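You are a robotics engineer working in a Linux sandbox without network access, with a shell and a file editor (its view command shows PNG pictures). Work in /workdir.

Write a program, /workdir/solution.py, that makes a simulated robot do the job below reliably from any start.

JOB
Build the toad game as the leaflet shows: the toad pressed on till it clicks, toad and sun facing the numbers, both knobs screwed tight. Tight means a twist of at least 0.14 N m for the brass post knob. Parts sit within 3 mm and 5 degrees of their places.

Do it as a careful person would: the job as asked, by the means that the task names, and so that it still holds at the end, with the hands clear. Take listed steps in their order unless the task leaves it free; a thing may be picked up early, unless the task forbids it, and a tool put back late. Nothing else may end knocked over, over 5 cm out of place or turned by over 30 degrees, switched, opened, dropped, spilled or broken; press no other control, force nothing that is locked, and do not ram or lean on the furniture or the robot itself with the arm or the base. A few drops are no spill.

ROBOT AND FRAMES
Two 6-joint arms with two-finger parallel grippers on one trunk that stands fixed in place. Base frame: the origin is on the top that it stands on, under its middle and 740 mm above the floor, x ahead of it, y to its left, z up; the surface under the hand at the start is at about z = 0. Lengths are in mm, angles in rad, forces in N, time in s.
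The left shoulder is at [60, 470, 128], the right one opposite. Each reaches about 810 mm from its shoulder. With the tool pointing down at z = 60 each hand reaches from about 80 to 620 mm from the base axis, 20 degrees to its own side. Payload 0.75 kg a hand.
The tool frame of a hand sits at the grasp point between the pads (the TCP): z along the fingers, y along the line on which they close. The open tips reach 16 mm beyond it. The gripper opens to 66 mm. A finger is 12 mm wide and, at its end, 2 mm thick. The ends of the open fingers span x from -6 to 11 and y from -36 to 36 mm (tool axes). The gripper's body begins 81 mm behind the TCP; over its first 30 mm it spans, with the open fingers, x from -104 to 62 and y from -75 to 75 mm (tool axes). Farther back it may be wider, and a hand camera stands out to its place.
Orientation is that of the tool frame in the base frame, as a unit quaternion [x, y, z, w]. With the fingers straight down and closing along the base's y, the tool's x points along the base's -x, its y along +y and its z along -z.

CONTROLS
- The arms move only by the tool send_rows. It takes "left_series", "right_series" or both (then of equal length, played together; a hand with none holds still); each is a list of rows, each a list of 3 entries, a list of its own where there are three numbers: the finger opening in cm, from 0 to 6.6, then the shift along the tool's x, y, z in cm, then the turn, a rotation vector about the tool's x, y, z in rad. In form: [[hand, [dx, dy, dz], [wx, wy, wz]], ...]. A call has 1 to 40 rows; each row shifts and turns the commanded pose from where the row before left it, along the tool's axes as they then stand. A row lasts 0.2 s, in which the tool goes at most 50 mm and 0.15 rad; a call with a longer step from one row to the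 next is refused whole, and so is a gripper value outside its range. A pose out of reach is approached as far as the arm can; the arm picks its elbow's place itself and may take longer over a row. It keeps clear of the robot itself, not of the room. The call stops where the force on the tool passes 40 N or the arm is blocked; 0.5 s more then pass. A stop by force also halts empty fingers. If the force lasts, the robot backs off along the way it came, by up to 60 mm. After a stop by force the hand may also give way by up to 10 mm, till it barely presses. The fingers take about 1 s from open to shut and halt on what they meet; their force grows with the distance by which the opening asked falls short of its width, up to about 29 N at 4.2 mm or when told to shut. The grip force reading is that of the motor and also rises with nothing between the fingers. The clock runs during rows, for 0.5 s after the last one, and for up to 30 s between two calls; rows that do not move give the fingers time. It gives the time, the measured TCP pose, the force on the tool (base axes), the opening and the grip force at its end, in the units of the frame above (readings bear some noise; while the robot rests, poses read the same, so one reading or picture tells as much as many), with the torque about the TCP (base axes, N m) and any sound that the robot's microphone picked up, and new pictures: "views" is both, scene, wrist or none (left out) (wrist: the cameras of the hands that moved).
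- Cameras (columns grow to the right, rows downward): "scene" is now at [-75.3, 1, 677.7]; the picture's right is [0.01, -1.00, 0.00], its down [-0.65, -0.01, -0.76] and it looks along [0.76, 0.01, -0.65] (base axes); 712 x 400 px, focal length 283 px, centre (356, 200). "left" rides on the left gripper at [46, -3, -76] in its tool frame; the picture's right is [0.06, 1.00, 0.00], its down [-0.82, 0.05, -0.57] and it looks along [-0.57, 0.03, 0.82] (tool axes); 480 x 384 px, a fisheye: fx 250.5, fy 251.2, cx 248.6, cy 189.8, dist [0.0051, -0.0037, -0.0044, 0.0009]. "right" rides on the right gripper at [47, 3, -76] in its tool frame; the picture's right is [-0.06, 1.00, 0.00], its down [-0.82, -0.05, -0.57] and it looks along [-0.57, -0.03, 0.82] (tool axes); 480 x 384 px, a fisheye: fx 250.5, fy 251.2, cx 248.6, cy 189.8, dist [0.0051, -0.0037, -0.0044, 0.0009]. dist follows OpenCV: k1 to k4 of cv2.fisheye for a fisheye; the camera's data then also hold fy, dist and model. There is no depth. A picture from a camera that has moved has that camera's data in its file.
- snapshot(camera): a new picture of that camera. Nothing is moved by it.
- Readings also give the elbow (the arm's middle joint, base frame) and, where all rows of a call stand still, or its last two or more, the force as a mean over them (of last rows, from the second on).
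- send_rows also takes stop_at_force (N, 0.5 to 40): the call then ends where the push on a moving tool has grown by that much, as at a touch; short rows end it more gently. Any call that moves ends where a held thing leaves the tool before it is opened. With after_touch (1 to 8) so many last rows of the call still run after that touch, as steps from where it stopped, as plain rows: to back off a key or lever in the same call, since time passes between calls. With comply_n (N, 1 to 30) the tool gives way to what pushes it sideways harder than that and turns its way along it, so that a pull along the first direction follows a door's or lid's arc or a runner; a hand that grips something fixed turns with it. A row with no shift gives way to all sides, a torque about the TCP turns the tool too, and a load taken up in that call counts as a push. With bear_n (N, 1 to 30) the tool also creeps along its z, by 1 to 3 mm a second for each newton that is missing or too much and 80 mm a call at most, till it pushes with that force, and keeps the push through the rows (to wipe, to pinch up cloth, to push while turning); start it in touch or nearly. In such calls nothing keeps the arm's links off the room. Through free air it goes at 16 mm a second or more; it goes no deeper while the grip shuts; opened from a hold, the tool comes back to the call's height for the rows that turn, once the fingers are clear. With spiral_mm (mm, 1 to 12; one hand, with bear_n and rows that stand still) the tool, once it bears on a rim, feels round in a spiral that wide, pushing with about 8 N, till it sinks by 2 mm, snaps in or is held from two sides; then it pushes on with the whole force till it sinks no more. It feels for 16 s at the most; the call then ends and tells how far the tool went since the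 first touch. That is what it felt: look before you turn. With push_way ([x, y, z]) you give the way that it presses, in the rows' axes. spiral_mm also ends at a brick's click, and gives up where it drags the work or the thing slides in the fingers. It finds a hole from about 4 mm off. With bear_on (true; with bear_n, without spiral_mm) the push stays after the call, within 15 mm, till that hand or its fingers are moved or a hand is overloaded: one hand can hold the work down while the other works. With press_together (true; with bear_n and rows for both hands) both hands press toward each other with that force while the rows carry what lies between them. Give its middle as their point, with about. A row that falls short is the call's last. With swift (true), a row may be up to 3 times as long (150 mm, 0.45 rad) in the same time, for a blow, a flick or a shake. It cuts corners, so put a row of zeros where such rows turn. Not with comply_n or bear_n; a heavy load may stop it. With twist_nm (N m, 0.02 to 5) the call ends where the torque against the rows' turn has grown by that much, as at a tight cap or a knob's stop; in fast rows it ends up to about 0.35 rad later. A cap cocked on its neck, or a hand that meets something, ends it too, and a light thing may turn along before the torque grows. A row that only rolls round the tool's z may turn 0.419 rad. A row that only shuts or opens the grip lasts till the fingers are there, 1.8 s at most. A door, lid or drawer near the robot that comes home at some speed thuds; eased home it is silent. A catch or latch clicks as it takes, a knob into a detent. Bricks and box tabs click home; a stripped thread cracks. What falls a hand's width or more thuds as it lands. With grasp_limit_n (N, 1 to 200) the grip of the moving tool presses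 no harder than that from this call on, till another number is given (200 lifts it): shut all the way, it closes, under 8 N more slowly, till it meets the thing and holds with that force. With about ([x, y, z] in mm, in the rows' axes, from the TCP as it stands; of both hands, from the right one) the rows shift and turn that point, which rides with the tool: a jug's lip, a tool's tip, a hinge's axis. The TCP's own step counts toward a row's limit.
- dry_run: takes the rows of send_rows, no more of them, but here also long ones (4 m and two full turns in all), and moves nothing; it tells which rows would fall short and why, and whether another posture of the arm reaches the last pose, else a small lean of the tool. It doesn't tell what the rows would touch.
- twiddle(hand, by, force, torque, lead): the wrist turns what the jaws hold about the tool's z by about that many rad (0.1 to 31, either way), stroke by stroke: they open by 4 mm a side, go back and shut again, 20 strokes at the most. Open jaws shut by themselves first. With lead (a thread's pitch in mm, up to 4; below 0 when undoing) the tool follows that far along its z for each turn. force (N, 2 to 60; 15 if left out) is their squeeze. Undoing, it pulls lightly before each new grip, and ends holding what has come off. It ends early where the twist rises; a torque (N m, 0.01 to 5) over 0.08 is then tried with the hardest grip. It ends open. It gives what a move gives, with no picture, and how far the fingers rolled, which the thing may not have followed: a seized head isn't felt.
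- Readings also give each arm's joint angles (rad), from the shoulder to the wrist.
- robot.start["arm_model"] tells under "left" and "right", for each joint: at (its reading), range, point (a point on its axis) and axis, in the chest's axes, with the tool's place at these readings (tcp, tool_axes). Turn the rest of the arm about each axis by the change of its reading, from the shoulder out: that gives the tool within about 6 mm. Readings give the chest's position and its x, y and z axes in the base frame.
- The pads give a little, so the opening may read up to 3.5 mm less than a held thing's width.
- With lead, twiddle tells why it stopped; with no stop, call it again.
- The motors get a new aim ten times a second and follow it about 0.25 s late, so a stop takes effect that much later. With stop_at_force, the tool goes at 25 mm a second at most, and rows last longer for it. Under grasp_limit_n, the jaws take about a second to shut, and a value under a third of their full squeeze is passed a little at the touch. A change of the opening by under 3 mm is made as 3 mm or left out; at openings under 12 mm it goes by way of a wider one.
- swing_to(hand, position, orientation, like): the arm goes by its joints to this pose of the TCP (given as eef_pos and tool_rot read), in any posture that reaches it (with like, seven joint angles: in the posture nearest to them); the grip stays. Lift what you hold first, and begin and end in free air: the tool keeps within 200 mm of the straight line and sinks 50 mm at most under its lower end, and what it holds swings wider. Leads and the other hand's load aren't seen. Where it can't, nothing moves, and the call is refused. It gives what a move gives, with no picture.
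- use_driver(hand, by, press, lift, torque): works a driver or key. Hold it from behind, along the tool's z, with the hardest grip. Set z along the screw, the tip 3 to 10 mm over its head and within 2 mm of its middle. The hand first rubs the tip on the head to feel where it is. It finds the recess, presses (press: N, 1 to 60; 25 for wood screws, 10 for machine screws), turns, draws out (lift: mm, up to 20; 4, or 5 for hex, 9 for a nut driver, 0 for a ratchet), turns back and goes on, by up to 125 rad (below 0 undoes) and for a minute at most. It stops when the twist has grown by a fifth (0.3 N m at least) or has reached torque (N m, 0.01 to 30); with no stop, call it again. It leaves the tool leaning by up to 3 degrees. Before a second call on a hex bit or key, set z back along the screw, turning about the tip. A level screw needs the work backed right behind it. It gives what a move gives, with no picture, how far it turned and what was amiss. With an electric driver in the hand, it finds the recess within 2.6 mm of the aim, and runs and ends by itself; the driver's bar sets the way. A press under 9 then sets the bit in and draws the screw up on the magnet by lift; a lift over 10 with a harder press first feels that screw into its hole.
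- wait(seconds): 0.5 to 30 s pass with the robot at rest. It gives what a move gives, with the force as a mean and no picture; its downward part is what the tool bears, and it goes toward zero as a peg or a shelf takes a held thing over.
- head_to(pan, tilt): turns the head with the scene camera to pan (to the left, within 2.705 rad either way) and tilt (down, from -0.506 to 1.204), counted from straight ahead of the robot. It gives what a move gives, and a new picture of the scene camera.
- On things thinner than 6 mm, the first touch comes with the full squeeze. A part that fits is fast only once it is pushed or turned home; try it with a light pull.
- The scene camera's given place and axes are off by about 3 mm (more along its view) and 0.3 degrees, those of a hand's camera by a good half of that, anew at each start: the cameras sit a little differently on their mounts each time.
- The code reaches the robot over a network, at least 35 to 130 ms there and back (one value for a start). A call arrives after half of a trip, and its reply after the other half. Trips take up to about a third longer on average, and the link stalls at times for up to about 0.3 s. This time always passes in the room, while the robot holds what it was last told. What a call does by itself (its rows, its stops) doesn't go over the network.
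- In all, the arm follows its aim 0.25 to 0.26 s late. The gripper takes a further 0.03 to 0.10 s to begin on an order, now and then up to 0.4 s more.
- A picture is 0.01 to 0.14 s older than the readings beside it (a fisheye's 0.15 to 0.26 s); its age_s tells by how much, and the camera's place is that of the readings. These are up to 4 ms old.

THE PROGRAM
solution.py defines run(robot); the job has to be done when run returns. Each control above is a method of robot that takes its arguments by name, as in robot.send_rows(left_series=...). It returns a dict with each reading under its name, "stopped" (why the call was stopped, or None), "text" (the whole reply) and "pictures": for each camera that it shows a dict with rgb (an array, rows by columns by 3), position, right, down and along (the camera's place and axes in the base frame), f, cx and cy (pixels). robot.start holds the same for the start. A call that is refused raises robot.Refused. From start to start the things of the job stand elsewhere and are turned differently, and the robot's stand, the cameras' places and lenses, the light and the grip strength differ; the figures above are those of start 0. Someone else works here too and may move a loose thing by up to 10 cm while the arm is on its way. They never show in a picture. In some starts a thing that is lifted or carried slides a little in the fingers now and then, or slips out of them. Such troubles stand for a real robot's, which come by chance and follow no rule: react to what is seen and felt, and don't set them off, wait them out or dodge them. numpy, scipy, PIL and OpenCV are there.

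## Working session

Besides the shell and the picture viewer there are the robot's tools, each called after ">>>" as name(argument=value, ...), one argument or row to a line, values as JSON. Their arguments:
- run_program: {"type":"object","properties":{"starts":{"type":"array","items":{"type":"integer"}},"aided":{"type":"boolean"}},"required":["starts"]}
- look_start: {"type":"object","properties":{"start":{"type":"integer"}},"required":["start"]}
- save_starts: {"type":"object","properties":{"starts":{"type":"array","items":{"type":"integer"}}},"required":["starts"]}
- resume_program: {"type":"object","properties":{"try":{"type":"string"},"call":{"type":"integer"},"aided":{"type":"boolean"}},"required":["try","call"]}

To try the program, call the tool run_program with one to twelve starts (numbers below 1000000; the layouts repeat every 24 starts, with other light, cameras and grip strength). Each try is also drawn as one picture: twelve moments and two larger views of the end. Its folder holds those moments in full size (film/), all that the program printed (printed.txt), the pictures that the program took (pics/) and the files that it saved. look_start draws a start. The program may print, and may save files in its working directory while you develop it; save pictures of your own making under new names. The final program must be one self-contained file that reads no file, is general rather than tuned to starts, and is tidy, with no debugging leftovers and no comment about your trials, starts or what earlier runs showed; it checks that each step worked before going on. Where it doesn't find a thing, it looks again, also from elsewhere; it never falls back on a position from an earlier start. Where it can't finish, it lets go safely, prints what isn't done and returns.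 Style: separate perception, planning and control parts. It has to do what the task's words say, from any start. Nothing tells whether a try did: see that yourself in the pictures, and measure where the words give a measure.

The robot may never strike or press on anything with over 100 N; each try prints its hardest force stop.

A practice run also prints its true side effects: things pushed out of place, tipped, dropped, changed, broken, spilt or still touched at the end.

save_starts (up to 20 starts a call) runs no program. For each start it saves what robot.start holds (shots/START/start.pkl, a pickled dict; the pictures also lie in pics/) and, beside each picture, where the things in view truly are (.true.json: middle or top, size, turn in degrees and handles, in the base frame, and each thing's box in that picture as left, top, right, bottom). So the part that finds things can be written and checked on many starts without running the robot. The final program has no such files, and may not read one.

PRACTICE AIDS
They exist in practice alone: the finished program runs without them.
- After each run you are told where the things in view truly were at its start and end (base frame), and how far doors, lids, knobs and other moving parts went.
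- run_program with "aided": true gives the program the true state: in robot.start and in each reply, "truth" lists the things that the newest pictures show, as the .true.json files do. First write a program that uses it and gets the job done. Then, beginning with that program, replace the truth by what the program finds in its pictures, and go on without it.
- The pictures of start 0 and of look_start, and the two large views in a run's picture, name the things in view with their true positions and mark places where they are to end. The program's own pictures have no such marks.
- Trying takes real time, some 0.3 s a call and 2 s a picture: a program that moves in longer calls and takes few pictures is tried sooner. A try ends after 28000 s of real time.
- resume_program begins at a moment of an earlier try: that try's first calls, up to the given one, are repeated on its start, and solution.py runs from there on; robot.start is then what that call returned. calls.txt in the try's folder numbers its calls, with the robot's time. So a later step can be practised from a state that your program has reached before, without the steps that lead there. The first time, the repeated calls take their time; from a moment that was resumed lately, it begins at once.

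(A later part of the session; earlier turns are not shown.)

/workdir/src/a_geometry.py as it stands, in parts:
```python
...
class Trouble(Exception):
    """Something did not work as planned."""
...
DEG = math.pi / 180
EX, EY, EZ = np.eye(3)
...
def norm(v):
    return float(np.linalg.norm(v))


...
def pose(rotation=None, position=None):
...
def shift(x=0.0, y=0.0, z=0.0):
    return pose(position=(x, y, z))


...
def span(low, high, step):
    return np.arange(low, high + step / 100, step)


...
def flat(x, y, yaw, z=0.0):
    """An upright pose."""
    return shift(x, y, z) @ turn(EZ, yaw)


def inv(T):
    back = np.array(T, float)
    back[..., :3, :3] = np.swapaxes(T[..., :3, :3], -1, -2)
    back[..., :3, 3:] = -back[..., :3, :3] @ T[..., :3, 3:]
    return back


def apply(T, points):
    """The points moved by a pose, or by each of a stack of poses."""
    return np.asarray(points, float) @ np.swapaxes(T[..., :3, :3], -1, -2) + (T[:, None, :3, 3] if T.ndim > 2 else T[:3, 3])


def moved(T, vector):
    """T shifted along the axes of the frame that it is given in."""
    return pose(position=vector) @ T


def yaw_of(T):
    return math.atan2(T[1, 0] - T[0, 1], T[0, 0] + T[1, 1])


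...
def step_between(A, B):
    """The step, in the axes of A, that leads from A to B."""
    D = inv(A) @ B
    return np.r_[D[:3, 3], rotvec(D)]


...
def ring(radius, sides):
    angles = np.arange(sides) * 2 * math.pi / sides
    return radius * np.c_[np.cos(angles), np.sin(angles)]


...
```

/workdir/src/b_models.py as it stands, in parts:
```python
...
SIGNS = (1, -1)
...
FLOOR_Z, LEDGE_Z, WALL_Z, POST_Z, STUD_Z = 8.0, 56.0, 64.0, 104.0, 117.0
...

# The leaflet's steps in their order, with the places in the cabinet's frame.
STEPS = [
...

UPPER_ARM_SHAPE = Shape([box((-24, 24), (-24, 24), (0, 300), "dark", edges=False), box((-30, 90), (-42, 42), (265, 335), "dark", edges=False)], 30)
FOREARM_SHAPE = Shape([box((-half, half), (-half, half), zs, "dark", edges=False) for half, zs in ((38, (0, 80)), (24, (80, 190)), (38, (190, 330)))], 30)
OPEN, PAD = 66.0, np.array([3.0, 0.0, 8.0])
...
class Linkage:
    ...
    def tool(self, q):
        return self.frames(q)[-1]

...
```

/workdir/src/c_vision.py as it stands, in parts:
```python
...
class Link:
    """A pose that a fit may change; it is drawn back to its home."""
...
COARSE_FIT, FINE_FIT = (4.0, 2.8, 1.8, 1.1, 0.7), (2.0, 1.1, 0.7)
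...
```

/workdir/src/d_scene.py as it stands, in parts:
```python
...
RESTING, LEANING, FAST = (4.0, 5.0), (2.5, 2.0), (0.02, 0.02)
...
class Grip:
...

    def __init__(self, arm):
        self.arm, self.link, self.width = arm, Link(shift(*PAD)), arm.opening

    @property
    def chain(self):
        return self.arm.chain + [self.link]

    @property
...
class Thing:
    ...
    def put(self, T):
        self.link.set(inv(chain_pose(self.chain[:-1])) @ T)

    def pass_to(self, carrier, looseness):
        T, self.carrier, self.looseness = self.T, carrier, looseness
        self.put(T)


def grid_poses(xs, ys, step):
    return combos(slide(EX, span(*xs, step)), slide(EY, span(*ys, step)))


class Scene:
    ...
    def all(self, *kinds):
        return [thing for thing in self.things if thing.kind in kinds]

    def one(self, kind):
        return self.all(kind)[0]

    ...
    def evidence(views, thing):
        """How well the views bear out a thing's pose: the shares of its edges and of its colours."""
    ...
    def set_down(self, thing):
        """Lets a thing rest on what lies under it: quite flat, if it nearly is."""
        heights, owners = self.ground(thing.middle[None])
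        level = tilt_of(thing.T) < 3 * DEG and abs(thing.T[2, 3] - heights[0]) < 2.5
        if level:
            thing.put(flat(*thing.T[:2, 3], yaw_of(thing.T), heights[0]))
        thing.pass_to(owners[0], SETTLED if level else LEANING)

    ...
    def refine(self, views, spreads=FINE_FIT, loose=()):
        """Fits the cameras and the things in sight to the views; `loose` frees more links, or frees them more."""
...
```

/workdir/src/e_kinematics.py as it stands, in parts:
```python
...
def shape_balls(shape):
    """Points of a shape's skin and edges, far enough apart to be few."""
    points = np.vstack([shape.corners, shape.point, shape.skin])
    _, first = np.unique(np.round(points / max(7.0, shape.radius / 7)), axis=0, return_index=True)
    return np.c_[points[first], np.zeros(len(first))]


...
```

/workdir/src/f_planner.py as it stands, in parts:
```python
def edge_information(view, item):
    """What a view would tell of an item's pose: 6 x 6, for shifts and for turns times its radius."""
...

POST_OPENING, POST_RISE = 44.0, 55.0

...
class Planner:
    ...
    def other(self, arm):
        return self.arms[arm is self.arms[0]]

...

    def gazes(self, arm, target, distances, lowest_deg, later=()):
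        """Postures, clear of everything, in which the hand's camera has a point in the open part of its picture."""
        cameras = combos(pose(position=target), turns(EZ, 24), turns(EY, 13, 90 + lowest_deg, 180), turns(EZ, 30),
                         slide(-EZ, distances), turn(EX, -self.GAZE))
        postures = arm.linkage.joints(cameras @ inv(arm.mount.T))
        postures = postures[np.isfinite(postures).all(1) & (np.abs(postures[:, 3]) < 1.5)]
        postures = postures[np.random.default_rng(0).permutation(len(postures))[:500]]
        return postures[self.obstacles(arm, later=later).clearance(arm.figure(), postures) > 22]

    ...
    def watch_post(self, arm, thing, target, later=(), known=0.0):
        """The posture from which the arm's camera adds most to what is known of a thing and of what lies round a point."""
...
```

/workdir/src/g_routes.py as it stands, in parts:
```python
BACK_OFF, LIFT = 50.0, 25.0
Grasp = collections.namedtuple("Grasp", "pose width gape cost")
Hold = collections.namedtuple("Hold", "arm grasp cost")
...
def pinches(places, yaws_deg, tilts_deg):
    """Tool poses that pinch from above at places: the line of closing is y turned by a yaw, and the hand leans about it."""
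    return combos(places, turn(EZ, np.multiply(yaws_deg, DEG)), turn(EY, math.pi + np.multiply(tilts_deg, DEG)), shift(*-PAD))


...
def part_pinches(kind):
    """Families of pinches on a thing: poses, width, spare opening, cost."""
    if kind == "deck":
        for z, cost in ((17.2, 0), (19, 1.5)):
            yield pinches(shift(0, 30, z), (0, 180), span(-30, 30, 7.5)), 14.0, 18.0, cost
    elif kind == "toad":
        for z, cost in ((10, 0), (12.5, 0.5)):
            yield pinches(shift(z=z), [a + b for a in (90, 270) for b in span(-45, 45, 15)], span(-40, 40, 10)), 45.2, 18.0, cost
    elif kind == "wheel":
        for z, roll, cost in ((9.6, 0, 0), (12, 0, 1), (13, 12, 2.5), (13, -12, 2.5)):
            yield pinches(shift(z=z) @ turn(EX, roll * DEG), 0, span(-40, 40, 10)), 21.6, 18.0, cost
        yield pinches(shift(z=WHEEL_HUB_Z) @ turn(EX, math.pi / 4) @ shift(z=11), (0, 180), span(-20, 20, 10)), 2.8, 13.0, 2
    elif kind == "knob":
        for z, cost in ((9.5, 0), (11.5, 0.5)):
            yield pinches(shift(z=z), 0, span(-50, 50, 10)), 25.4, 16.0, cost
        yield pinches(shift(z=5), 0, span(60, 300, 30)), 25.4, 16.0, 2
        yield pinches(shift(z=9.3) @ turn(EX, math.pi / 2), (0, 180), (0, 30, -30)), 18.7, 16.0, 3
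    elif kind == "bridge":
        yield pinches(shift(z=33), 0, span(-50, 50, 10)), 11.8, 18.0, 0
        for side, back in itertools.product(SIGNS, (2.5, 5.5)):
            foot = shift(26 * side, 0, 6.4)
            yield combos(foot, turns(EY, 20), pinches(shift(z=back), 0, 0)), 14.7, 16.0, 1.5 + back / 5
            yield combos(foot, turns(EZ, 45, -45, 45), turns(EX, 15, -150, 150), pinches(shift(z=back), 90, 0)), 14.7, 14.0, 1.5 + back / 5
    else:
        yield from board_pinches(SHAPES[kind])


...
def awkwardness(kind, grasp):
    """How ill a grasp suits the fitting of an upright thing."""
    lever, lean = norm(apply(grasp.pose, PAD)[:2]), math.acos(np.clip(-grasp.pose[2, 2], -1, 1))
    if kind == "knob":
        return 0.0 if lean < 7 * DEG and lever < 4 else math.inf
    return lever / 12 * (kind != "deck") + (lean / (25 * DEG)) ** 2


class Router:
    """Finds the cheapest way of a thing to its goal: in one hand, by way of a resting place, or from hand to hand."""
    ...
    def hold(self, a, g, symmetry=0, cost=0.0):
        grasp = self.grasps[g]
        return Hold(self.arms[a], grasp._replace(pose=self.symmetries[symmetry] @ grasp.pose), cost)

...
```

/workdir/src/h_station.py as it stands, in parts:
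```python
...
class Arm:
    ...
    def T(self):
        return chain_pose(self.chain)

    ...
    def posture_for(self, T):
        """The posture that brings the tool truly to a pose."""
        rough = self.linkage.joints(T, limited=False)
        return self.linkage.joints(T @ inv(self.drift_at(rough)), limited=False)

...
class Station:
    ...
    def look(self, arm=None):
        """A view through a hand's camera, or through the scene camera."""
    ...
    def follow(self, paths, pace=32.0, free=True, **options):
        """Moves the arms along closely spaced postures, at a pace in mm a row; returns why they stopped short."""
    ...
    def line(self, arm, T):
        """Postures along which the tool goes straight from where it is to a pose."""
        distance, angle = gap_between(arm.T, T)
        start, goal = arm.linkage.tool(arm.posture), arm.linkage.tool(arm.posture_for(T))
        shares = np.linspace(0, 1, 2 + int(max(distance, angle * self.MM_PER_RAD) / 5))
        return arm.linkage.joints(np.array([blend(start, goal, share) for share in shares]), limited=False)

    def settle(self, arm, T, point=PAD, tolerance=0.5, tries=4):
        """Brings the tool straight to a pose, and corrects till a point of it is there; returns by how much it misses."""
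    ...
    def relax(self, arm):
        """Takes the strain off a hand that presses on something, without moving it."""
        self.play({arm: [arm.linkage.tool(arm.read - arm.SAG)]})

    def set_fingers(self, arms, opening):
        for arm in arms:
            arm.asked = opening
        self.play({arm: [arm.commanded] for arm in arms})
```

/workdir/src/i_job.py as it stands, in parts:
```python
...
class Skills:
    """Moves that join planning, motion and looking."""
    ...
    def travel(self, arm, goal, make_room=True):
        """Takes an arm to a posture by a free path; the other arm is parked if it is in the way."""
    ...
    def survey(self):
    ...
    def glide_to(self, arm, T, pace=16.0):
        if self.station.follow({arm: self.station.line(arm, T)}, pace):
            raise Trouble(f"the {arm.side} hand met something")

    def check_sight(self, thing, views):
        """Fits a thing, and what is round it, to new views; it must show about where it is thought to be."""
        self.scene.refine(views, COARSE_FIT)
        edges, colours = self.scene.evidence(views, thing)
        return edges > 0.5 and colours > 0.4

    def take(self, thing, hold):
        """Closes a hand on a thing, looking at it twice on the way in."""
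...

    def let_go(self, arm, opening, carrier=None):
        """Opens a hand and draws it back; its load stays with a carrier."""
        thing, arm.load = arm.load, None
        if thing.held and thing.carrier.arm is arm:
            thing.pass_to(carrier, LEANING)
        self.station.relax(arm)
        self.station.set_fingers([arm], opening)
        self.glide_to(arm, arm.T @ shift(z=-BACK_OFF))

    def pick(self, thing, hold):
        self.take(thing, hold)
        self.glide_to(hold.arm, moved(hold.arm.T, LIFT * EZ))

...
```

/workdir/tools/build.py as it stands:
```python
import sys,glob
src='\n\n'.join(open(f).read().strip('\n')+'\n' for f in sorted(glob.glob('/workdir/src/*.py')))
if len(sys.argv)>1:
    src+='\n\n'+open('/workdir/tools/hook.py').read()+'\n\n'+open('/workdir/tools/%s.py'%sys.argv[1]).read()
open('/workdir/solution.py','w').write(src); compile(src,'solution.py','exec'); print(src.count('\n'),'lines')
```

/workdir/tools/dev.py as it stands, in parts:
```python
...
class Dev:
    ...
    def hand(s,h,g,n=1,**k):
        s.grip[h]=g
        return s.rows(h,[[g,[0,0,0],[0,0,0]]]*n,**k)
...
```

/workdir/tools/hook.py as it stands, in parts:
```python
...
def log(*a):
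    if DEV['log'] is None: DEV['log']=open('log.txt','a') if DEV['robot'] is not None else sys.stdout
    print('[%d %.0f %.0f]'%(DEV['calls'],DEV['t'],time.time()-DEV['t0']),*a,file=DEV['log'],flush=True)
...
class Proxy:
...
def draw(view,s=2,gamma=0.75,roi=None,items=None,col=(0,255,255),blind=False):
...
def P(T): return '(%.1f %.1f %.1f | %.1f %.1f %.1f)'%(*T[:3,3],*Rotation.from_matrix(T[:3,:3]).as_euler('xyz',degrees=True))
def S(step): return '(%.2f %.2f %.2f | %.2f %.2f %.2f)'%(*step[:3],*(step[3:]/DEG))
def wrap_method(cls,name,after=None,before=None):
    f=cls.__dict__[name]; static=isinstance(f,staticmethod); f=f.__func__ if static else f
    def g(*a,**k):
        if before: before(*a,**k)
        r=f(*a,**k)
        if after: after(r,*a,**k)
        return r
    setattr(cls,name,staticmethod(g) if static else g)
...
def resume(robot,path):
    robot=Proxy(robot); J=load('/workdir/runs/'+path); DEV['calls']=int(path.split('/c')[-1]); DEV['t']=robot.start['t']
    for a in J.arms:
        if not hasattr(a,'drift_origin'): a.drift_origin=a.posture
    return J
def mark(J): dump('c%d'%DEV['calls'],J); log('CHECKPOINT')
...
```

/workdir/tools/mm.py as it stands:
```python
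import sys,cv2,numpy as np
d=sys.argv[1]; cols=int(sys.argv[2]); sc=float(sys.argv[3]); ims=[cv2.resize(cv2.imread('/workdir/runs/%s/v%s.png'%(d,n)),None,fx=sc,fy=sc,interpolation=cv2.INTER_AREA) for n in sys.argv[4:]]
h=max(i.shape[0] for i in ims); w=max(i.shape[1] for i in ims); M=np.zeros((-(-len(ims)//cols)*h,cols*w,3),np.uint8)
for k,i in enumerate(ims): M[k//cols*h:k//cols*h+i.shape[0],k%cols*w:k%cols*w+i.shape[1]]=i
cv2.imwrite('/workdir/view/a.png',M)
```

View /workdir/start0/pics/000_scene.png

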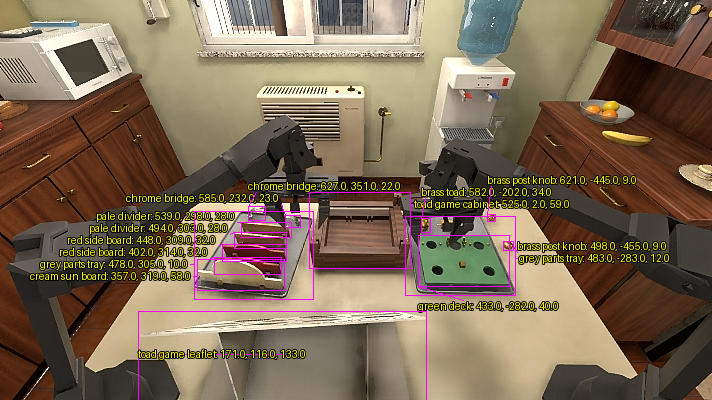

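```bash
cd /workdir; python3 - <<'E'
import re
p='src/b_models.py'; s=open(p).read()
a=s.index("# The leaflet's steps"); b=s.index("UPPER_ARM_SHAPE =")
s=s[:a]+'''# The leaflet's steps in their order: the part, what it goes on, its places there, and the heights over them at which it may catch.
Step = collections.namedtuple("Step", "kind base places lips")
STEPS = [
    Step("divider", "cabinet", [flat(35 * side, 0, math.pi / 2, FLOOR_Z) for side in SIGNS], (48, 20)),
    Step("deck", "cabinet", [shift(z=LEDGE_Z)], (48, 8)),
    Step("toad", "deck", [shift(0, 30, 8)], (12,)),
    Step("wheel", "deck", [shift(0, -45, 14.8)], (19,)),
    Step("bridge", "deck", [shift(70 * side, -45, 8) for side in SIGNS], (9,)),
    Step("sun board", "cabinet", [shift(0, 99.1, WALL_Z)], (40,)),
    Step("side board", "cabinet", [flat(122 * side, 0, math.pi / 2, WALL_Z) for side in SIGNS], (40,)),
    Step("knob", "cabinet", [shift(124.6 * side, 101, POST_Z) for side in SIGNS], (12.5,)),
]

'''+s[b:]
open(p,'w').write(s)
p='src/g_routes.py'; s=open(p).read()
s=s.replace('''            yield pinches(shift(z=z), 0, span(-50, 50, 10)), 25.4, 16.0, cost''','''            yield pinches(shift(z=z), 0, span(-50, 50, 10)) @ shift(PAD[0]), 25.4, 16.0, cost''')
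s=s.replace('''        return 0.0 if lean < 7 * DEG and lever < 4 else math.inf''','''        return 0.0 if lean < 7 * DEG and norm(apply(grasp.pose, PAD * EZ)[:2]) < 3 else math.inf''')
open(p,'w').write(s)
p='src/i_job.py'; s=open(p).read()
s=s[:s.index("    def pick(self")]+'''    def lift(self, arm):
        """Raises a hand straight up, till what it holds is clear of everything."""
        self.glide_to(arm, moved(arm.T, self.planner.rise(arm) * EZ))

    def observe(self, thing, target, later=(), count=2):
        """Views of a held thing through its own hand's camera, and through the other's from so many sides."""
        arm = thing.carrier.arm
        watcher, views = self.planner.other(arm), [self.station.look(arm)]
        self.scene.refine(views, COARSE_FIT)
        for _ in range(count):
            posture = self.planner.watch_post(watcher, thing, target, later, sum(edge_information(view, thing) for view in views))
            if posture is not None:
                self.travel(watcher, posture, make_room=False)
                views.append(self.station.look(watcher))
                self.scene.refine(views, COARSE_FIT)
        if not self.check_sight(thing, views):
            raise Trouble(f"the {thing.kind} has shifted in the hand")
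        return views

    def watch(self, thing, earlier=()):
        """Looks through both hands' cameras, and fits what shows to these and to earlier views."""
        views = [self.station.look(arm) for arm in self.arms]
        self.scene.refine([*earlier, *views], COARSE_FIT[1:])
        return views

    def rest(self, thing, T):
        """Sets a held thing down."""
        arm = thing.carrier.arm
        self.travel(arm, arm.posture_for(moved(T, LIFT * EZ) @ inv(thing.in_hand)))
        ground = Spot(self.scene.ground(T[None, :3, 3])[1][0], T)
        self.scene.refine([self.station.look(arm)], COARSE_FIT)
        self.station.settle(arm, ground.tool(thing, 8), tolerance=1.5, tries=2)
        self.lower(thing, ground.tool(thing, -2.5))
        self.let_go(arm)
        thing.put(flat(*thing.T[:2, 3], yaw_of(thing.T), T[2, 3]))
        self.scene.set_down(thing)

    def hand_over(self, thing, T, taker):
        giver = thing.carrier.arm
        self.travel(giver, giver.posture_for(T @ inv(thing.in_hand)))
        self.take(thing, taker)
        self.let_go(giver)

    def lower(self, thing, T, pace=4.0):
        """Lets a held thing down slowly, to where it may touch."""
        arm = thing.carrier.arm
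        thing.carrier.renew()
        if self.station.follow({arm: self.station.line(arm, T)}, pace, free=False):
            raise Trouble(f"the {thing.kind} was stopped on its way down")

    def aim(self, thing, spot, height, views, aside):
        """Brings a held thing to a height over its place, as the cameras see it; returns the views so far."""
        for _ in range(3):
            self.station.settle(thing.carrier.arm, spot.tool(thing, height, aside), tolerance=0.6, tries=3)
            views = views + self.watch(thing, views)
            if np.abs(spot.misses(thing)[:, :2] - aside[:2]).max() < 0.9:
                break
        return views

    def pass_lip(self, thing, spot, lip, views):
        """Lowers a held thing past a height at which it may catch; where it does, it is raised and aimed anew."""
        arm = thing.carrier.arm
        for aside in np.vstack([np.zeros((2, 3)), np.c_[ring(0.9, 6), np.zeros(6)][[0, 3, 1, 4, 2, 5]]]):
            views = self.aim(thing, spot, lip + 3, views, aside)
            self.lower(thing, spot.tool(thing, lip - 7, aside))
            views = self.watch(thing)
            if spot.misses(thing)[:, 2].max() < lip - 3.5:
                return views
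            self.glide_to(arm, spot.tool(thing, lip + 6), pace=8.0)
        raise Trouble(f"the {thing.kind} does not go in")

    def insert(self, thing, spot, lips):
        """Brings a held thing into its place and lets go of it."""
        arm = thing.carrier.arm
        self.travel(arm, arm.posture_for(spot.tool(thing, lips[0] + 15)))
        views = self.observe(thing, apply(spot.T, (0, 0, lips[0] + 5)), [arm.posture_for(spot.tool(thing, 0))])
        for lip in lips:
            views = self.pass_lip(thing, spot, lip, views)
        self.lower(thing, spot.tool(thing, -2.5), pace=6.0)
        thing.put(spot.T)
        self.let_go(arm, spot.base)
        self.watch(thing)

    def mount(self, thing, step, place):
        """Brings a thing to its place, by whatever legs that takes."""
        spot = Spot(self.scene.one(step.base), self.scene.one(step.base).T @ place)
        for _ in range(12):
            route = Router(self.planner, thing, spot.T, step.lips[0]).route()
            if not thing.held:
                self.take(thing, route.hold)
                self.lift(route.hold.arm)
            if route.way == "rest":
                self.rest(thing, route.target)
            elif route.way == "hand over":
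                self.hand_over(thing, route.target, route.taker)
            else:
                self.insert(thing, Spot(spot.base, spot.T @ inv(route.goal) @ route.target), step.lips)
                return
        raise Trouble(f"the {thing.kind} did not come to its place")


def run(robot):
    Skills(robot).survey()
'''
open(p,'w').write(s)
E
grep -n "Route(" src/g_routes.py; cat runs/018_start0/log.txt | head -20
```

```text
187:        best, tried = Route(np.inf, None, None, None), 0
197:                        best = Route(cost + self.HANDOVER_COST + extra, giver, "hand over", T, taker)
214:            return Route(starts[a, g] + costs[a, g], self.hold(a, g, symmetries[a, g]), way, targets[a, g])
[100 220 43] sight side board True [0.91 0.92] (401.3 310.2 5.0 | 0.0 -0.0 83.0)
[103 223 46] sight side board True [0.93 0.9 ] (402.2 313.4 5.0 | 0.0 0.0 83.7)
[108 240 67] hover len 0.4 lat 1.9 1.9 z 53.8 53.0 roll 0.6
[115 254 89] seen len 2.3 lat 2.5 1.6 z 48.9 46.9 roll -1.5 (-1.00 -0.01 0.80 | 1.42 -0.24 0.36)
[115 254 89] CHECKPOINT
[120 259 95] above len 1.1 lat -1.5 -1.9 z 43.1 42.5 roll -0.3 | seen len 1.0 lat -1.3 -1.4 z 43.9 43.0 roll 0.0 [ 1.5 -0.8 -3.6]
[123 262 101] pressed len 0.4 lat -0.6 -0.2 z 33.9 32.9 roll -0.5 | seen len 0.3 lat 0.3 -1.2 z 34.6 32.3 roll -0.6 [0.9 0.9 2.2]
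[129 267 110] above len 0.4 lat 0.4 0.8 z 41.6 41.9 roll -0.1 | seen len 0.2 lat -0.5 1.4 z 40.4 42.0 roll 0.0 [-0.3  1.6  0.7]
[132 270 114] pressed len -0.2 lat -0.0 0.4 z 35.2 36.0 roll 0.1 | seen len -0.9 lat -0.2 1.2 z 33.9 39.1 roll 0.1 [-1.2  1.   2.5]
[138 275 123] above len 1.4 lat -0.0 0.4 z 42.6 41.7 roll -0.1 | seen len 1.4 lat 0.5 0.2 z 43.0 41.9 roll -0.1 [-1.9  3.4 -0.4]
[141 278 128] pressed len -0.1 lat -0.1 -0.9 z 34.5 34.0 roll 0.1 | seen len -0.4 lat -0.3 -1.3 z 33.3 35.3 roll 0.2 [ 0.2 -1.5  3.2]
[147 283 134] above len -0.4 lat 0.0 -0.6 z 43.0 43.1 roll -0.1 | seen len -0.4 lat 0.4 0.1 z 42.7 43.5 roll -0.1 [-1.1  1.2 -0.9]
[150 286 140] pressed len -0.1 lat -0.6 -0.6 z 33.9 33.9 roll 0.1 | seen len 0.2 lat -0.6 -0.8 z 33.4 33.2 roll 0.0 [ 0.2 -1.1  2.2]
[154 289 146] above len 0.3 lat -0.3 -0.7 z 43.2 42.5 roll -0.1 | seen len -0.1 lat -0.6 -0.8 z 43.1 42.6 roll -0.1 [ 0.6 -0.6  3. ]
[157 292 151] pressed len 0.0 lat -0.5 -0.2 z 34.3 33.8 roll 0.0 | seen len 0.5 lat -0.3 -0.8 z 34.2 33.2 roll -0.1 [0.3 0.1 2.3]
[161 295 157] above len 0.2 lat -0.2 0.2 z 42.8 43.0 roll 0.1 | seen len 0.0 lat -0.3 0.4 z 41.1 41.3 roll -0.1 [-0.5  1.1 -0.2]
[164 298 162] pressed len -0.0 lat -0.8 -0.7 z 34.2 34.4 roll -0.1 | seen len 0.2 lat -0.6 -0.8 z 34.4 34.4 roll -0.1 [-0.4 -1.3  2.6]
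[168 302 169] above len -0.1 lat -0.6 -0.4 z 42.8 42.5 roll -0.1 | seen len 0.0 lat -0.7 -0.2 z 42.0 42.0 roll -0.0 [0.5 0.1 1.5]
[171 304 175] pressed len 0.4 lat -0.9 -0.4 z 33.2 33.5 roll -0.0 | seen len 0.4 lat -0.3 -1.0 z 33.7 32.9 roll -0.1 [ 0.8 -0.7  2.9]
```

```bash
cd /workdir; python3 tools/mm.py 018_start0 2 0.8 1115 2115 123 132
```

```text
(no output)
```

View /workdir/view/a.png

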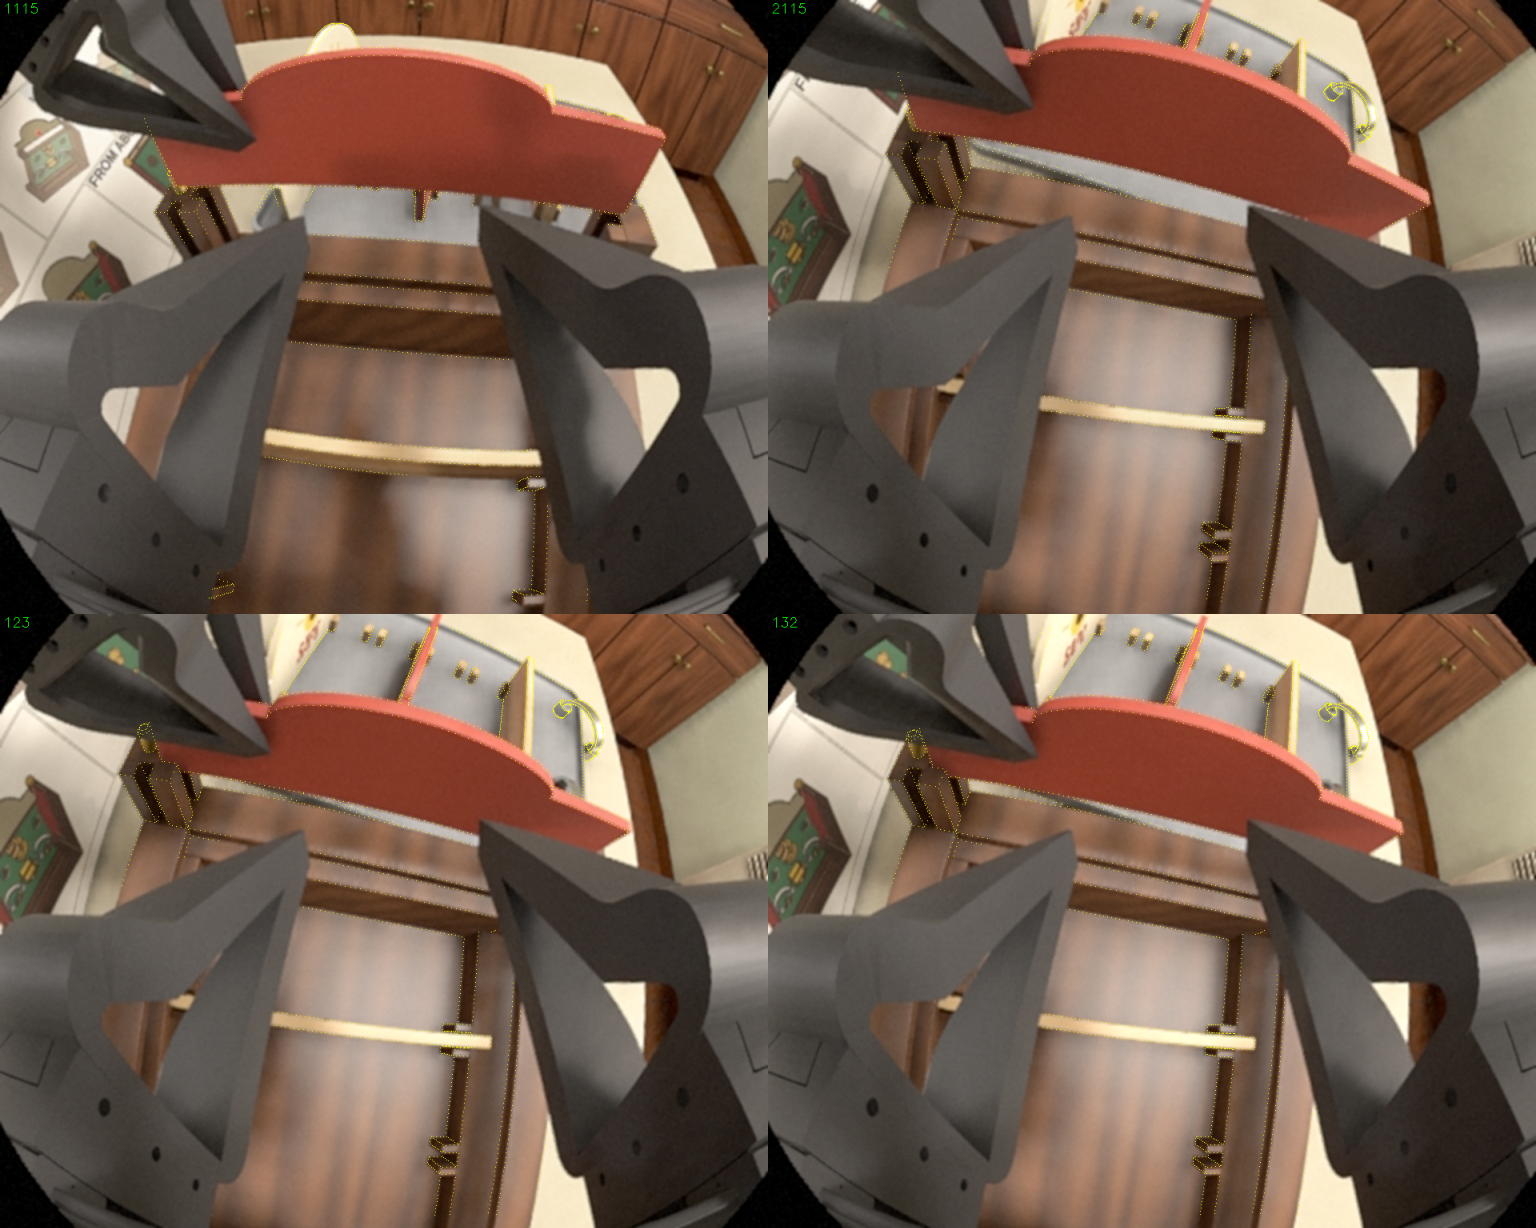

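```bash
cd /workdir; python3 - <<'E'
p='src/d_scene.py'; s=open(p).read()
s=s.replace('''    def __init__(self, arm):
        self.arm, self.link, self.width = arm, Link(shift(*PAD)), arm.opening
''','''    def __init__(self, arm):
        self.arm, self.link, self.width = arm, Link(shift(*PAD)), arm.opening

    def renew(self):
        """From now on the thing may sit otherwise in the fingers than earlier views show it."""
        self.link = Link(self.link.T)
''')
s=s.replace('''def grid_poses(''','''class Spot:
    """A pose for a thing, which goes along with the thing that it is on."""

    def __init__(self, base, T):
        self.base, self.place = base, T if base is None else inv(base.T) @ T

    @property
    def T(self):
        return self.place if self.base is None else self.base.T @ self.place

    def tool(self, thing, height, aside=np.zeros(3)):
        """The tool's pose that has a held thing at a height over this pose."""
        return self.T @ shift(*aside + height * EZ) @ inv(thing.in_hand)

    def misses(self, thing):
        """Where the corners of a thing's footprint are, counted from where they should be."""
        low, high = thing.shape.low, thing.shape.high
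        corners = np.array([(x, y, 0) for x in (low[0], high[0]) for y in (low[1], high[1])])
        return min((apply(inv(self.T) @ thing.T @ S, corners) - corners for S in thing.shape.symmetries), key=norm)


def grid_poses(''',1)
open(p,'w').write(s)
p='src/f_planner.py'; s=open(p).read()
s=s.replace('''    def gazes(self''','''    def rise(self, arm):
        """By how much a hand has to go straight up for what it holds to be clear."""
        heights, obstacles = span(LIFT, 85, 5), self.obstacles()
        load = apply(arm.load.T, shape_balls(arm.load.shape)[:, :3])
        gaps = obstacles.gaps(load + heights[:, None, None] * EZ, 0.0).min(1)
        return heights[np.argmax(np.minimum(gaps, 7))]

    def gazes(self''',1)
s=s.replace("POST_OPENING, POST_RISE = 44.0, 55.0","POST_OPENING, POST_RISE, BACK_OFF, LIFT = 44.0, 55.0, 50.0, 25.0")
open(p,'w').write(s)
p='src/g_routes.py'; s=open(p).read()
s=s.replace("BACK_OFF, LIFT = 50.0, 25.0\n","")
open(p,'w').write(s)
p='src/i_job.py'; s=open(p).read()
s=s.replace('''    def let_go(self, arm, opening, carrier=None):
        """Opens a hand and draws it back; its load stays with a carrier."""
        thing, arm.load = arm.load, None
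        if thing.held and thing.carrier.arm is arm:
            thing.pass_to(carrier, LEANING)
        self.station.relax(arm)
        self.station.set_fingers([arm], opening)
        self.glide_to(arm, arm.T @ shift(z=-BACK_OFF))
''','''    def let_go(self, arm, spot=None):
        """Opens a hand and draws it back; its load stays on a spot, or with the other hand."""
        thing, arm.load = arm.load, None
        if spot is not None:
            thing.pass_to(spot.base, LEANING)
        self.station.relax(arm)
        self.station.set_fingers([arm], min(arm.opening + 14, OPEN))
        self.glide_to(arm, arm.T @ shift(z=-BACK_OFF))
''')
s=s.replace('''        ground = Spot(self.scene.ground(T[None, :3, 3])[1][0], T)
        self.scene.refine''','''        self.scene.refine''')
s=s.replace('''    def rest(self, thing, T):
        """Sets a held thing down."""
        arm = thing.carrier.arm
        self.travel(arm, arm.posture_for(moved(T, LIFT * EZ) @ inv(thing.in_hand)))''','''    def rest(self, thing, ground):
        """Sets a held thing down."""
        arm = thing.carrier.arm
        self.travel(arm, arm.posture_for(ground.tool(thing, LIFT)))''')
s=s.replace('''        self.let_go(arm)
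        thing.put(flat(*thing.T[:2, 3], yaw_of(thing.T), T[2, 3]))
        self.scene.set_down(thing)
''','''        self.let_go(arm, ground)
        thing.put(flat(*thing.T[:2, 3], yaw_of(thing.T), ground.T[2, 3]))
        self.scene.set_down(thing)
''')
s=s.replace('''        thing.put(spot.T)
        self.let_go(arm, spot.base)
        self.watch(thing)
''','''        self.let_go(arm, spot)
        self.watch(thing)
''')
a=s.index("    def mount("); b=s.index("def run(")
s=s[:a]+'''    def mount(self, thing, step, place):
        """Brings a thing to its place, by whatever legs that takes."""
        base = self.scene.one(step.base)
        for _ in range(12):
            route = Router(self.planner, thing, base.T @ place, step.lips[0]).route()
            spot = Spot(base if route.way == "fit" else self.scene.ground(route.target[None, :3, 3])[1][0], route.target)
            if not thing.held:
                self.take(thing, route.hold)
                self.lift(route.hold.arm)
            if route.way == "rest":
                self.rest(thing, spot)
            elif route.way == "hand over":
                self.hand_over(thing, route.target, route.taker)
            else:
                self.insert(thing, spot, step.lips)
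                return
        raise Trouble(f"the {thing.kind} did not come to its place")


'''+s[b:]
open(p,'w').write(s)
p='tools/hook.py'; s=open(p).read()
s+='''
def MS(spot,th):
    d=spot.misses(th); return 'x %.1f..%.1f y %.1f..%.1f z %.1f..%.1f'%tuple(np.c_[d.min(0),d.max(0)].ravel())
def G2(g): return 'pad%s lean%.0f w%.0f'%(np.round(apply(g.pose,PAD)).astype(int),math.degrees(math.acos(np.clip(-g.pose[2,2],-1,1))),g.width)
CUR={}
def verbose():
    wrap_method(Router,'route',lambda r,s:log('ROUTE',s.thing.kind,r.hold.arm.side,r.way,'%.1f'%r.cost,G2(r.hold.grasp),P(r.target),r.taker and G2(r.taker.grasp)))
    wrap_method(Skills,'insert',before=lambda s,th,spot,lips:CUR.update(spot=spot),after=lambda r,s,th,spot,lips:log('INSERTED',th.kind,MS(spot,th)))
    wrap_method(Skills,'watch',before=lambda s,th,*a:CUR.update(pre=MS(CUR['spot'],th)),after=lambda r,s,th,*a:log('watch',CUR['pre'],'|',MS(CUR['spot'],th),np.round(s.scene.evidence(r,th),2)))
    wrap_method(Skills,'observe',lambda r,s,th,*a,**k:log('observed',len(r),MS(CUR['spot'],th),S(step_between(shift(*PAD),th.carrier.link.T))))
    wrap_method(Skills,'take',lambda r,s,th,h:log('took',th.kind,h.arm.side,h.arm.opening))
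    wrap_method(Skills,'lower',lambda r,s,th,T,*a,**k:log('lowered',S(step_between(T,th.carrier.arm.T)),th.carrier.arm.force))
    def keep(r,s,*a): VIEWS.append((DEV['calls'],r)); flush(2)
    wrap_method(Station,'look',keep)
VIEWS=[]
def flush(n=0):
    while len(VIEWS)>n:
        c,v=VIEWS.pop(0); cv2.imwrite('v%03d.png'%c,LAST.pop(id(v)) if id(v) in LAST else v.picture.rgb[:,:,::-1])
LAST={}
def _rf(r,s,views,*a,**k):
    for c,v in VIEWS:
        if any(v is w for w in views):
            im=draw(v,2,items=[i for i in v.items if isinstance(i,Thing) and i.kind!='leaflet']); cv2.putText(im,str(c),(4,16),0,0.55,(0,255,0),1); LAST[id(v)]=im
wrap_method(Scene,'refine',_rf)
def guarded(f):
    def run(robot):
        try: f(robot)
        except Exception: log(traceback.format_exc()); raise
        finally: flush()
    return run
'''
open(p,'w').write(s)
E
cat > tools/x_fit.py <<'E'
verbose()
@guarded
def run(robot):
    J=resume(robot,'014_start0/c95'); sc=J.scene
    for t in sc.things: log(t.kind,P(t.T),t.carrier and t.carrier.kind)
    cab=sc.one('cabinet'); d=sorted(sc.all('divider'),key=lambda t:-norm(t.middle-cab.middle))
    place=max(STEPS[0].places,key=lambda p:norm((cab.T@p)[:3,3]-d[1].middle))
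    J.mount(d[0],STEPS[0],place); mark(J)
    J.mount(sc.one('deck'),STEPS[1],STEPS[1].places[0]); mark(J)
E
python3 tools/build.py x_fit
```

```text
2257 lines
```

>>> resume_program(
  try="014_start0",
  call=95,
)

```text
start 0: the program crashed; ended at 220 s after 5 calls; force stops 0; side effects: none; picture: runs/019_start0/film.png
truly, at the start (base frame, mm): toad game cabinet middle [525.0, 2.0, 59.0], turned 90.0 degrees; cream sun board middle [357.0, 319.0, 58.0], turned 83.0 degrees; red side board middle [402.0, 314.0, 32.0], turned 83.0 degrees; red side board middle [448.0, 309.0, 32.0], turned 83.0 degrees; pale divider middle [494.0, 303.0, 28.0], turned 83.0 degrees; pale divider middle [539.0, 298.0, 28.0], turned 83.0 degrees; green deck middle [433.0, -282.0, 40.0], turned 89.0 degrees; yellow paddle wheel middle [578.0, -283.0, 16.0], turned 89.0 degrees; chrome bridge middle [585.0, 232.0, 23.0], turned 83.0 degrees; chrome bridge middle [627.0, 351.0, 22.0], turned -53.0 degrees; brass toad middle [582.0, -202.0, 34.0], turned 89.0 degrees; brass post knob middle [498.0, -455.0, 9.0], turned 142.0 degrees; brass post knob middle [621.0, -445.0, 9.0], turned -131.0 degrees; toad game leaflet middle [171.0, 116.0, 133.0], turned 94.0 degrees; grey parts tray middle [483.0, -283.0, 12.0], turned 89.0 degrees; grey parts tray middle [478.0, 305.0, 10.0], turned 83.0 degrees
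truly, at the end (base frame, mm): toad game cabinet middle [432.0, 13.0, 59.0], turned 91.0 degrees; cream sun board middle [356.0, 319.0, 58.0], turned 83.0 degrees; red side board middle [402.0, 314.0, 32.0], turned 83.0 degrees; red side board middle [448.0, 309.0, 32.0], turned 83.0 degrees; pale divider middle [431.0, 48.0, 33.0], turned -179.0 degrees; pale divider middle [539.0, 298.0, 28.0], turned 83.0 degrees; green deck middle [433.0, -282.0, 40.0], turned 89.0 degrees; yellow paddle wheel middle [578.0, -283.0, 16.0], turned 89.0 degrees; chrome bridge middle [585.0, 232.0, 23.0], turned 83.0 degrees; chrome bridge middle [626.0, 351.0, 22.0], turned -52.0 degrees; brass toad middle [582.0, -202.0, 34.0], turned 89.0 degrees; brass post knob middle [498.0, -455.0, 9.0], turned 142.0 degrees; brass post knob middle [621.0, -445.0, 9.0], turned -131.0 degrees; grey parts tray middle [477.0, 305.0, 10.0], turned 83.0 degrees; grey parts tray middle [483.0, -283.0, 12.0], turned 89.0 degrees; toad game leaflet middle [171.0, 116.0, 133.0], turned 94.0 degrees
Traceback (most recent call last):
  File "solution.py", line 2243, in run
    try: f(robot)
         ~^^^^^^^
  File "solution.py", line 2256, in run
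    J.mount(d[0],STEPS[0],place); mark(J)
    ~~~~~~~^^^^^^^^^^^^^^^^^^^^^
  File "solution.py", line 2112, in mount
    self.take(thing, route.hold)
    ~~~~~~~~~^^^^^^^^^^^^^^^^^^^
  File "solution.py", line 2200, in g
    r=f(*a,**k)
  File "solution.py", line 2005, in take
    raise Trouble(f"the {thing.kind} is not where it was")
<run_path>.Trouble: the divider is not where it was
```

```bash
cd /workdir; cat runs/019_start0/log.txt
```

```text
[95 208 0] cabinet (433.0 11.8 0.0 | -0.0 -0.0 90.6) None
[95 208 0] deck (433.0 -278.9 23.0 | -0.0 0.0 88.9) deck tray
[95 208 0] deck tray (484.4 -280.1 -0.0 | -0.0 0.0 89.0) None
[95 208 0] leaflet (174.4 111.9 0.0 | 0.0 0.0 94.3) None
[95 208 0] board tray (477.8 298.8 -0.0 | -0.0 -0.0 83.8) None
[95 208 0] sun board (363.0 311.2 5.0 | -0.0 -0.0 85.9) board tray
[95 208 0] side board (404.1 308.4 5.0 | -0.0 0.0 83.7) board tray
[95 208 0] side board (448.2 296.3 5.0 | -0.0 -0.0 83.6) board tray
[95 208 0] divider (432.6 45.5 8.6 | 1.0 -0.0 -179.5) cabinet
[95 208 0] divider (539.4 290.7 5.0 | -0.0 -0.0 83.8) board tray
[95 208 0] toad (580.7 -196.3 5.0 | 0.0 0.0 92.0) deck tray
[95 208 0] wheel (581.7 -282.3 5.0 | 0.0 0.0 89.9) deck tray
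[95 208 0] knob (622.6 -444.6 2.2 | -8.0 -0.9 0.3) None
[95 208 0] knob (498.9 -454.4 0.0 | 0.0 0.0 -0.0) None
[95 208 0] bridge (624.7 347.1 7.2 | -0.3 -0.3 128.6) board tray
[95 208 0] bridge (625.9 349.8 8.0 | -1.3 -1.3 129.8) board tray
[95 208 0] ROUTE divider left hand over 11.2 pad[45  0 34] lean30 w6 (398.1 -0.5 178.5 | -20.8 -0.4 85.5) pad[ 0  0 34] lean30 w6
[100 220 13] Traceback (most recent call last):
  File "solution.py", line 2243, in run
    try: f(robot)
         ~^^^^^^^
  File "solution.py", line 2256, in run
    J.mount(d[0],STEPS[0],place); mark(J)
    ~~~~~~~^^^^^^^^^^^^^^^^^^^^^
  File "solution.py", line 2112, in mount
    self.take(thing, route.hold)
    ~~~~~~~~~^^^^^^^^^^^^^^^^^^^
  File "solution.py", line 2200, in g
    r=f(*a,**k)
  File "solution.py", line 2005, in take
    raise Trouble(f"the {thing.kind} is not where it was")
<run_path>.Trouble: the divider is not where it was
```

```bash
cd /workdir; ls runs/019_start0; tail -8 runs/019_start0/calls.txt | cut -c1-200; cp runs/019_start0/v100.png view/a.png
```

```text
calls.txt
film
film.png
log.txt
pics
printed.txt
solution.py
v100.png
93 207.3 s wait
94 207.3 s snapshot
95 207.6 s snapshot
96 208.7 s send_rows
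97 217.3 s send_rows
98 219.3 s send_rows
99 220.4 s wait
100 220.4 s snapshot
```

View /workdir/view/a.png

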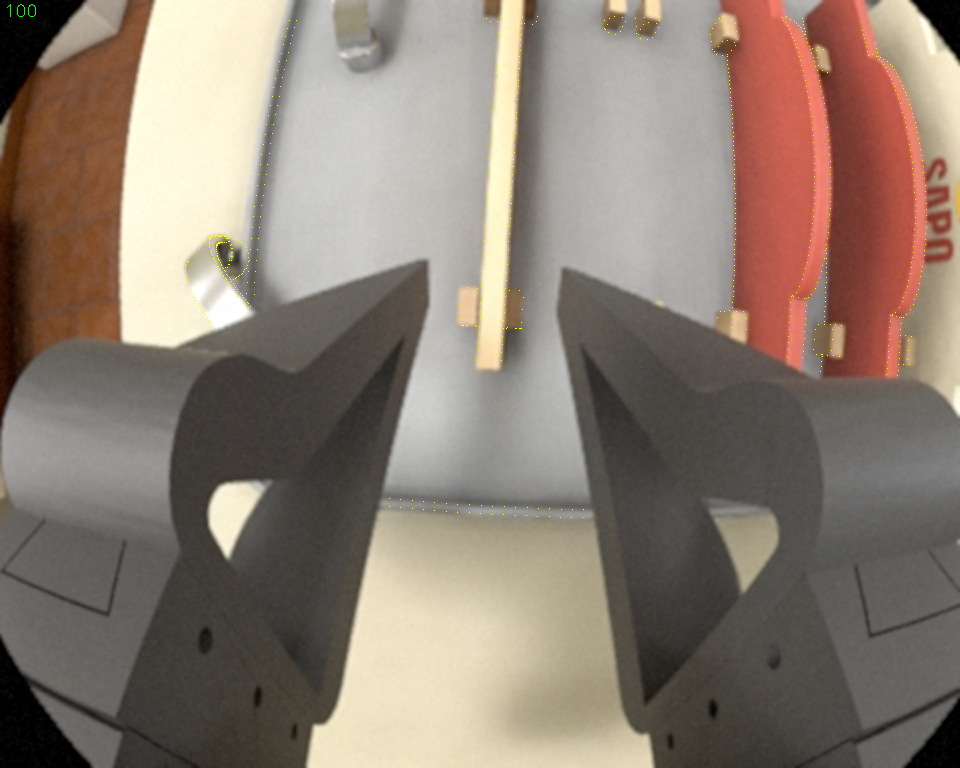

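```bash
cd /workdir; python3 - <<'E'
p='src/i_job.py'; s=open(p).read()
s=s.replace("return edges > 0.5 and colours > 0.4","return edges > 0.5 and edges + 0.5 * colours > 0.72")
open(p,'w').write(s)
p='tools/hook.py'; s=open(p).read()
s=s.replace("    def keep(r","    wrap_method(Skills,'check_sight',lambda r,s,th,views:log('sight',th.kind,r,np.round(s.scene.evidence(views,th),2),P(th.T)))\n    def keep(r")
open(p,'w').write(s)
E
python3 tools/build.py x_fit
```

```text
2258 lines
```

>>> resume_program(
  try="014_start0",
  call=95,
)

```text
start 0: the program ran to its end; ended at 402 s after 174 calls; force stops 0; side effects: none; picture: runs/020_start0/film.png
truly, at the start (base frame, mm): toad game cabinet middle [525.0, 2.0, 59.0], turned 90.0 degrees; cream sun board middle [357.0, 319.0, 58.0], turned 83.0 degrees; red side board middle [402.0, 314.0, 32.0], turned 83.0 degrees; red side board middle [448.0, 309.0, 32.0], turned 83.0 degrees; pale divider middle [494.0, 303.0, 28.0], turned 83.0 degrees; pale divider middle [539.0, 298.0, 28.0], turned 83.0 degrees; green deck middle [433.0, -282.0, 40.0], turned 89.0 degrees; yellow paddle wheel middle [578.0, -283.0, 16.0], turned 89.0 degrees; chrome bridge middle [585.0, 232.0, 23.0], turned 83.0 degrees; chrome bridge middle [627.0, 351.0, 22.0], turned -53.0 degrees; brass toad middle [582.0, -202.0, 34.0], turned 89.0 degrees; brass post knob middle [498.0, -455.0, 9.0], turned 142.0 degrees; brass post knob middle [621.0, -445.0, 9.0], turned -131.0 degrees; toad game leaflet middle [171.0, 116.0, 133.0], turned 94.0 degrees; grey parts tray middle [483.0, -283.0, 12.0], turned 89.0 degrees; grey parts tray middle [478.0, 305.0, 10.0], turned 83.0 degrees
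truly, at the end (base frame, mm): toad game cabinet middle [432.0, 13.0, 59.0], turned 91.0 degrees; cream sun board middle [356.0, 319.0, 58.0], turned 83.0 degrees; red side board middle [402.0, 314.0, 32.0], turned 83.0 degrees; red side board middle [447.0, 309.0, 32.0], turned 83.0 degrees; pale divider middle [431.0, 48.0, 33.0], turned -179.0 degrees; pale divider middle [432.0, -22.0, 33.0], turned 1.0 degrees; green deck middle [433.0, 13.0, 75.0], turned 91.0 degrees; yellow paddle wheel middle [578.0, -283.0, 16.0], turned 89.0 degrees; brass toad middle [582.0, -202.0, 34.0], turned 89.0 degrees; brass post knob middle [498.0, -455.0, 9.0], turned 142.0 degrees; toad game leaflet middle [171.0, 116.0, 133.0], turned 94.0 degrees; grey parts tray middle [477.0, 305.0, 10.0], turned 83.0 degrees; grey parts tray middle [483.0, -283.0, 12.0], turned 89.0 degrees
```

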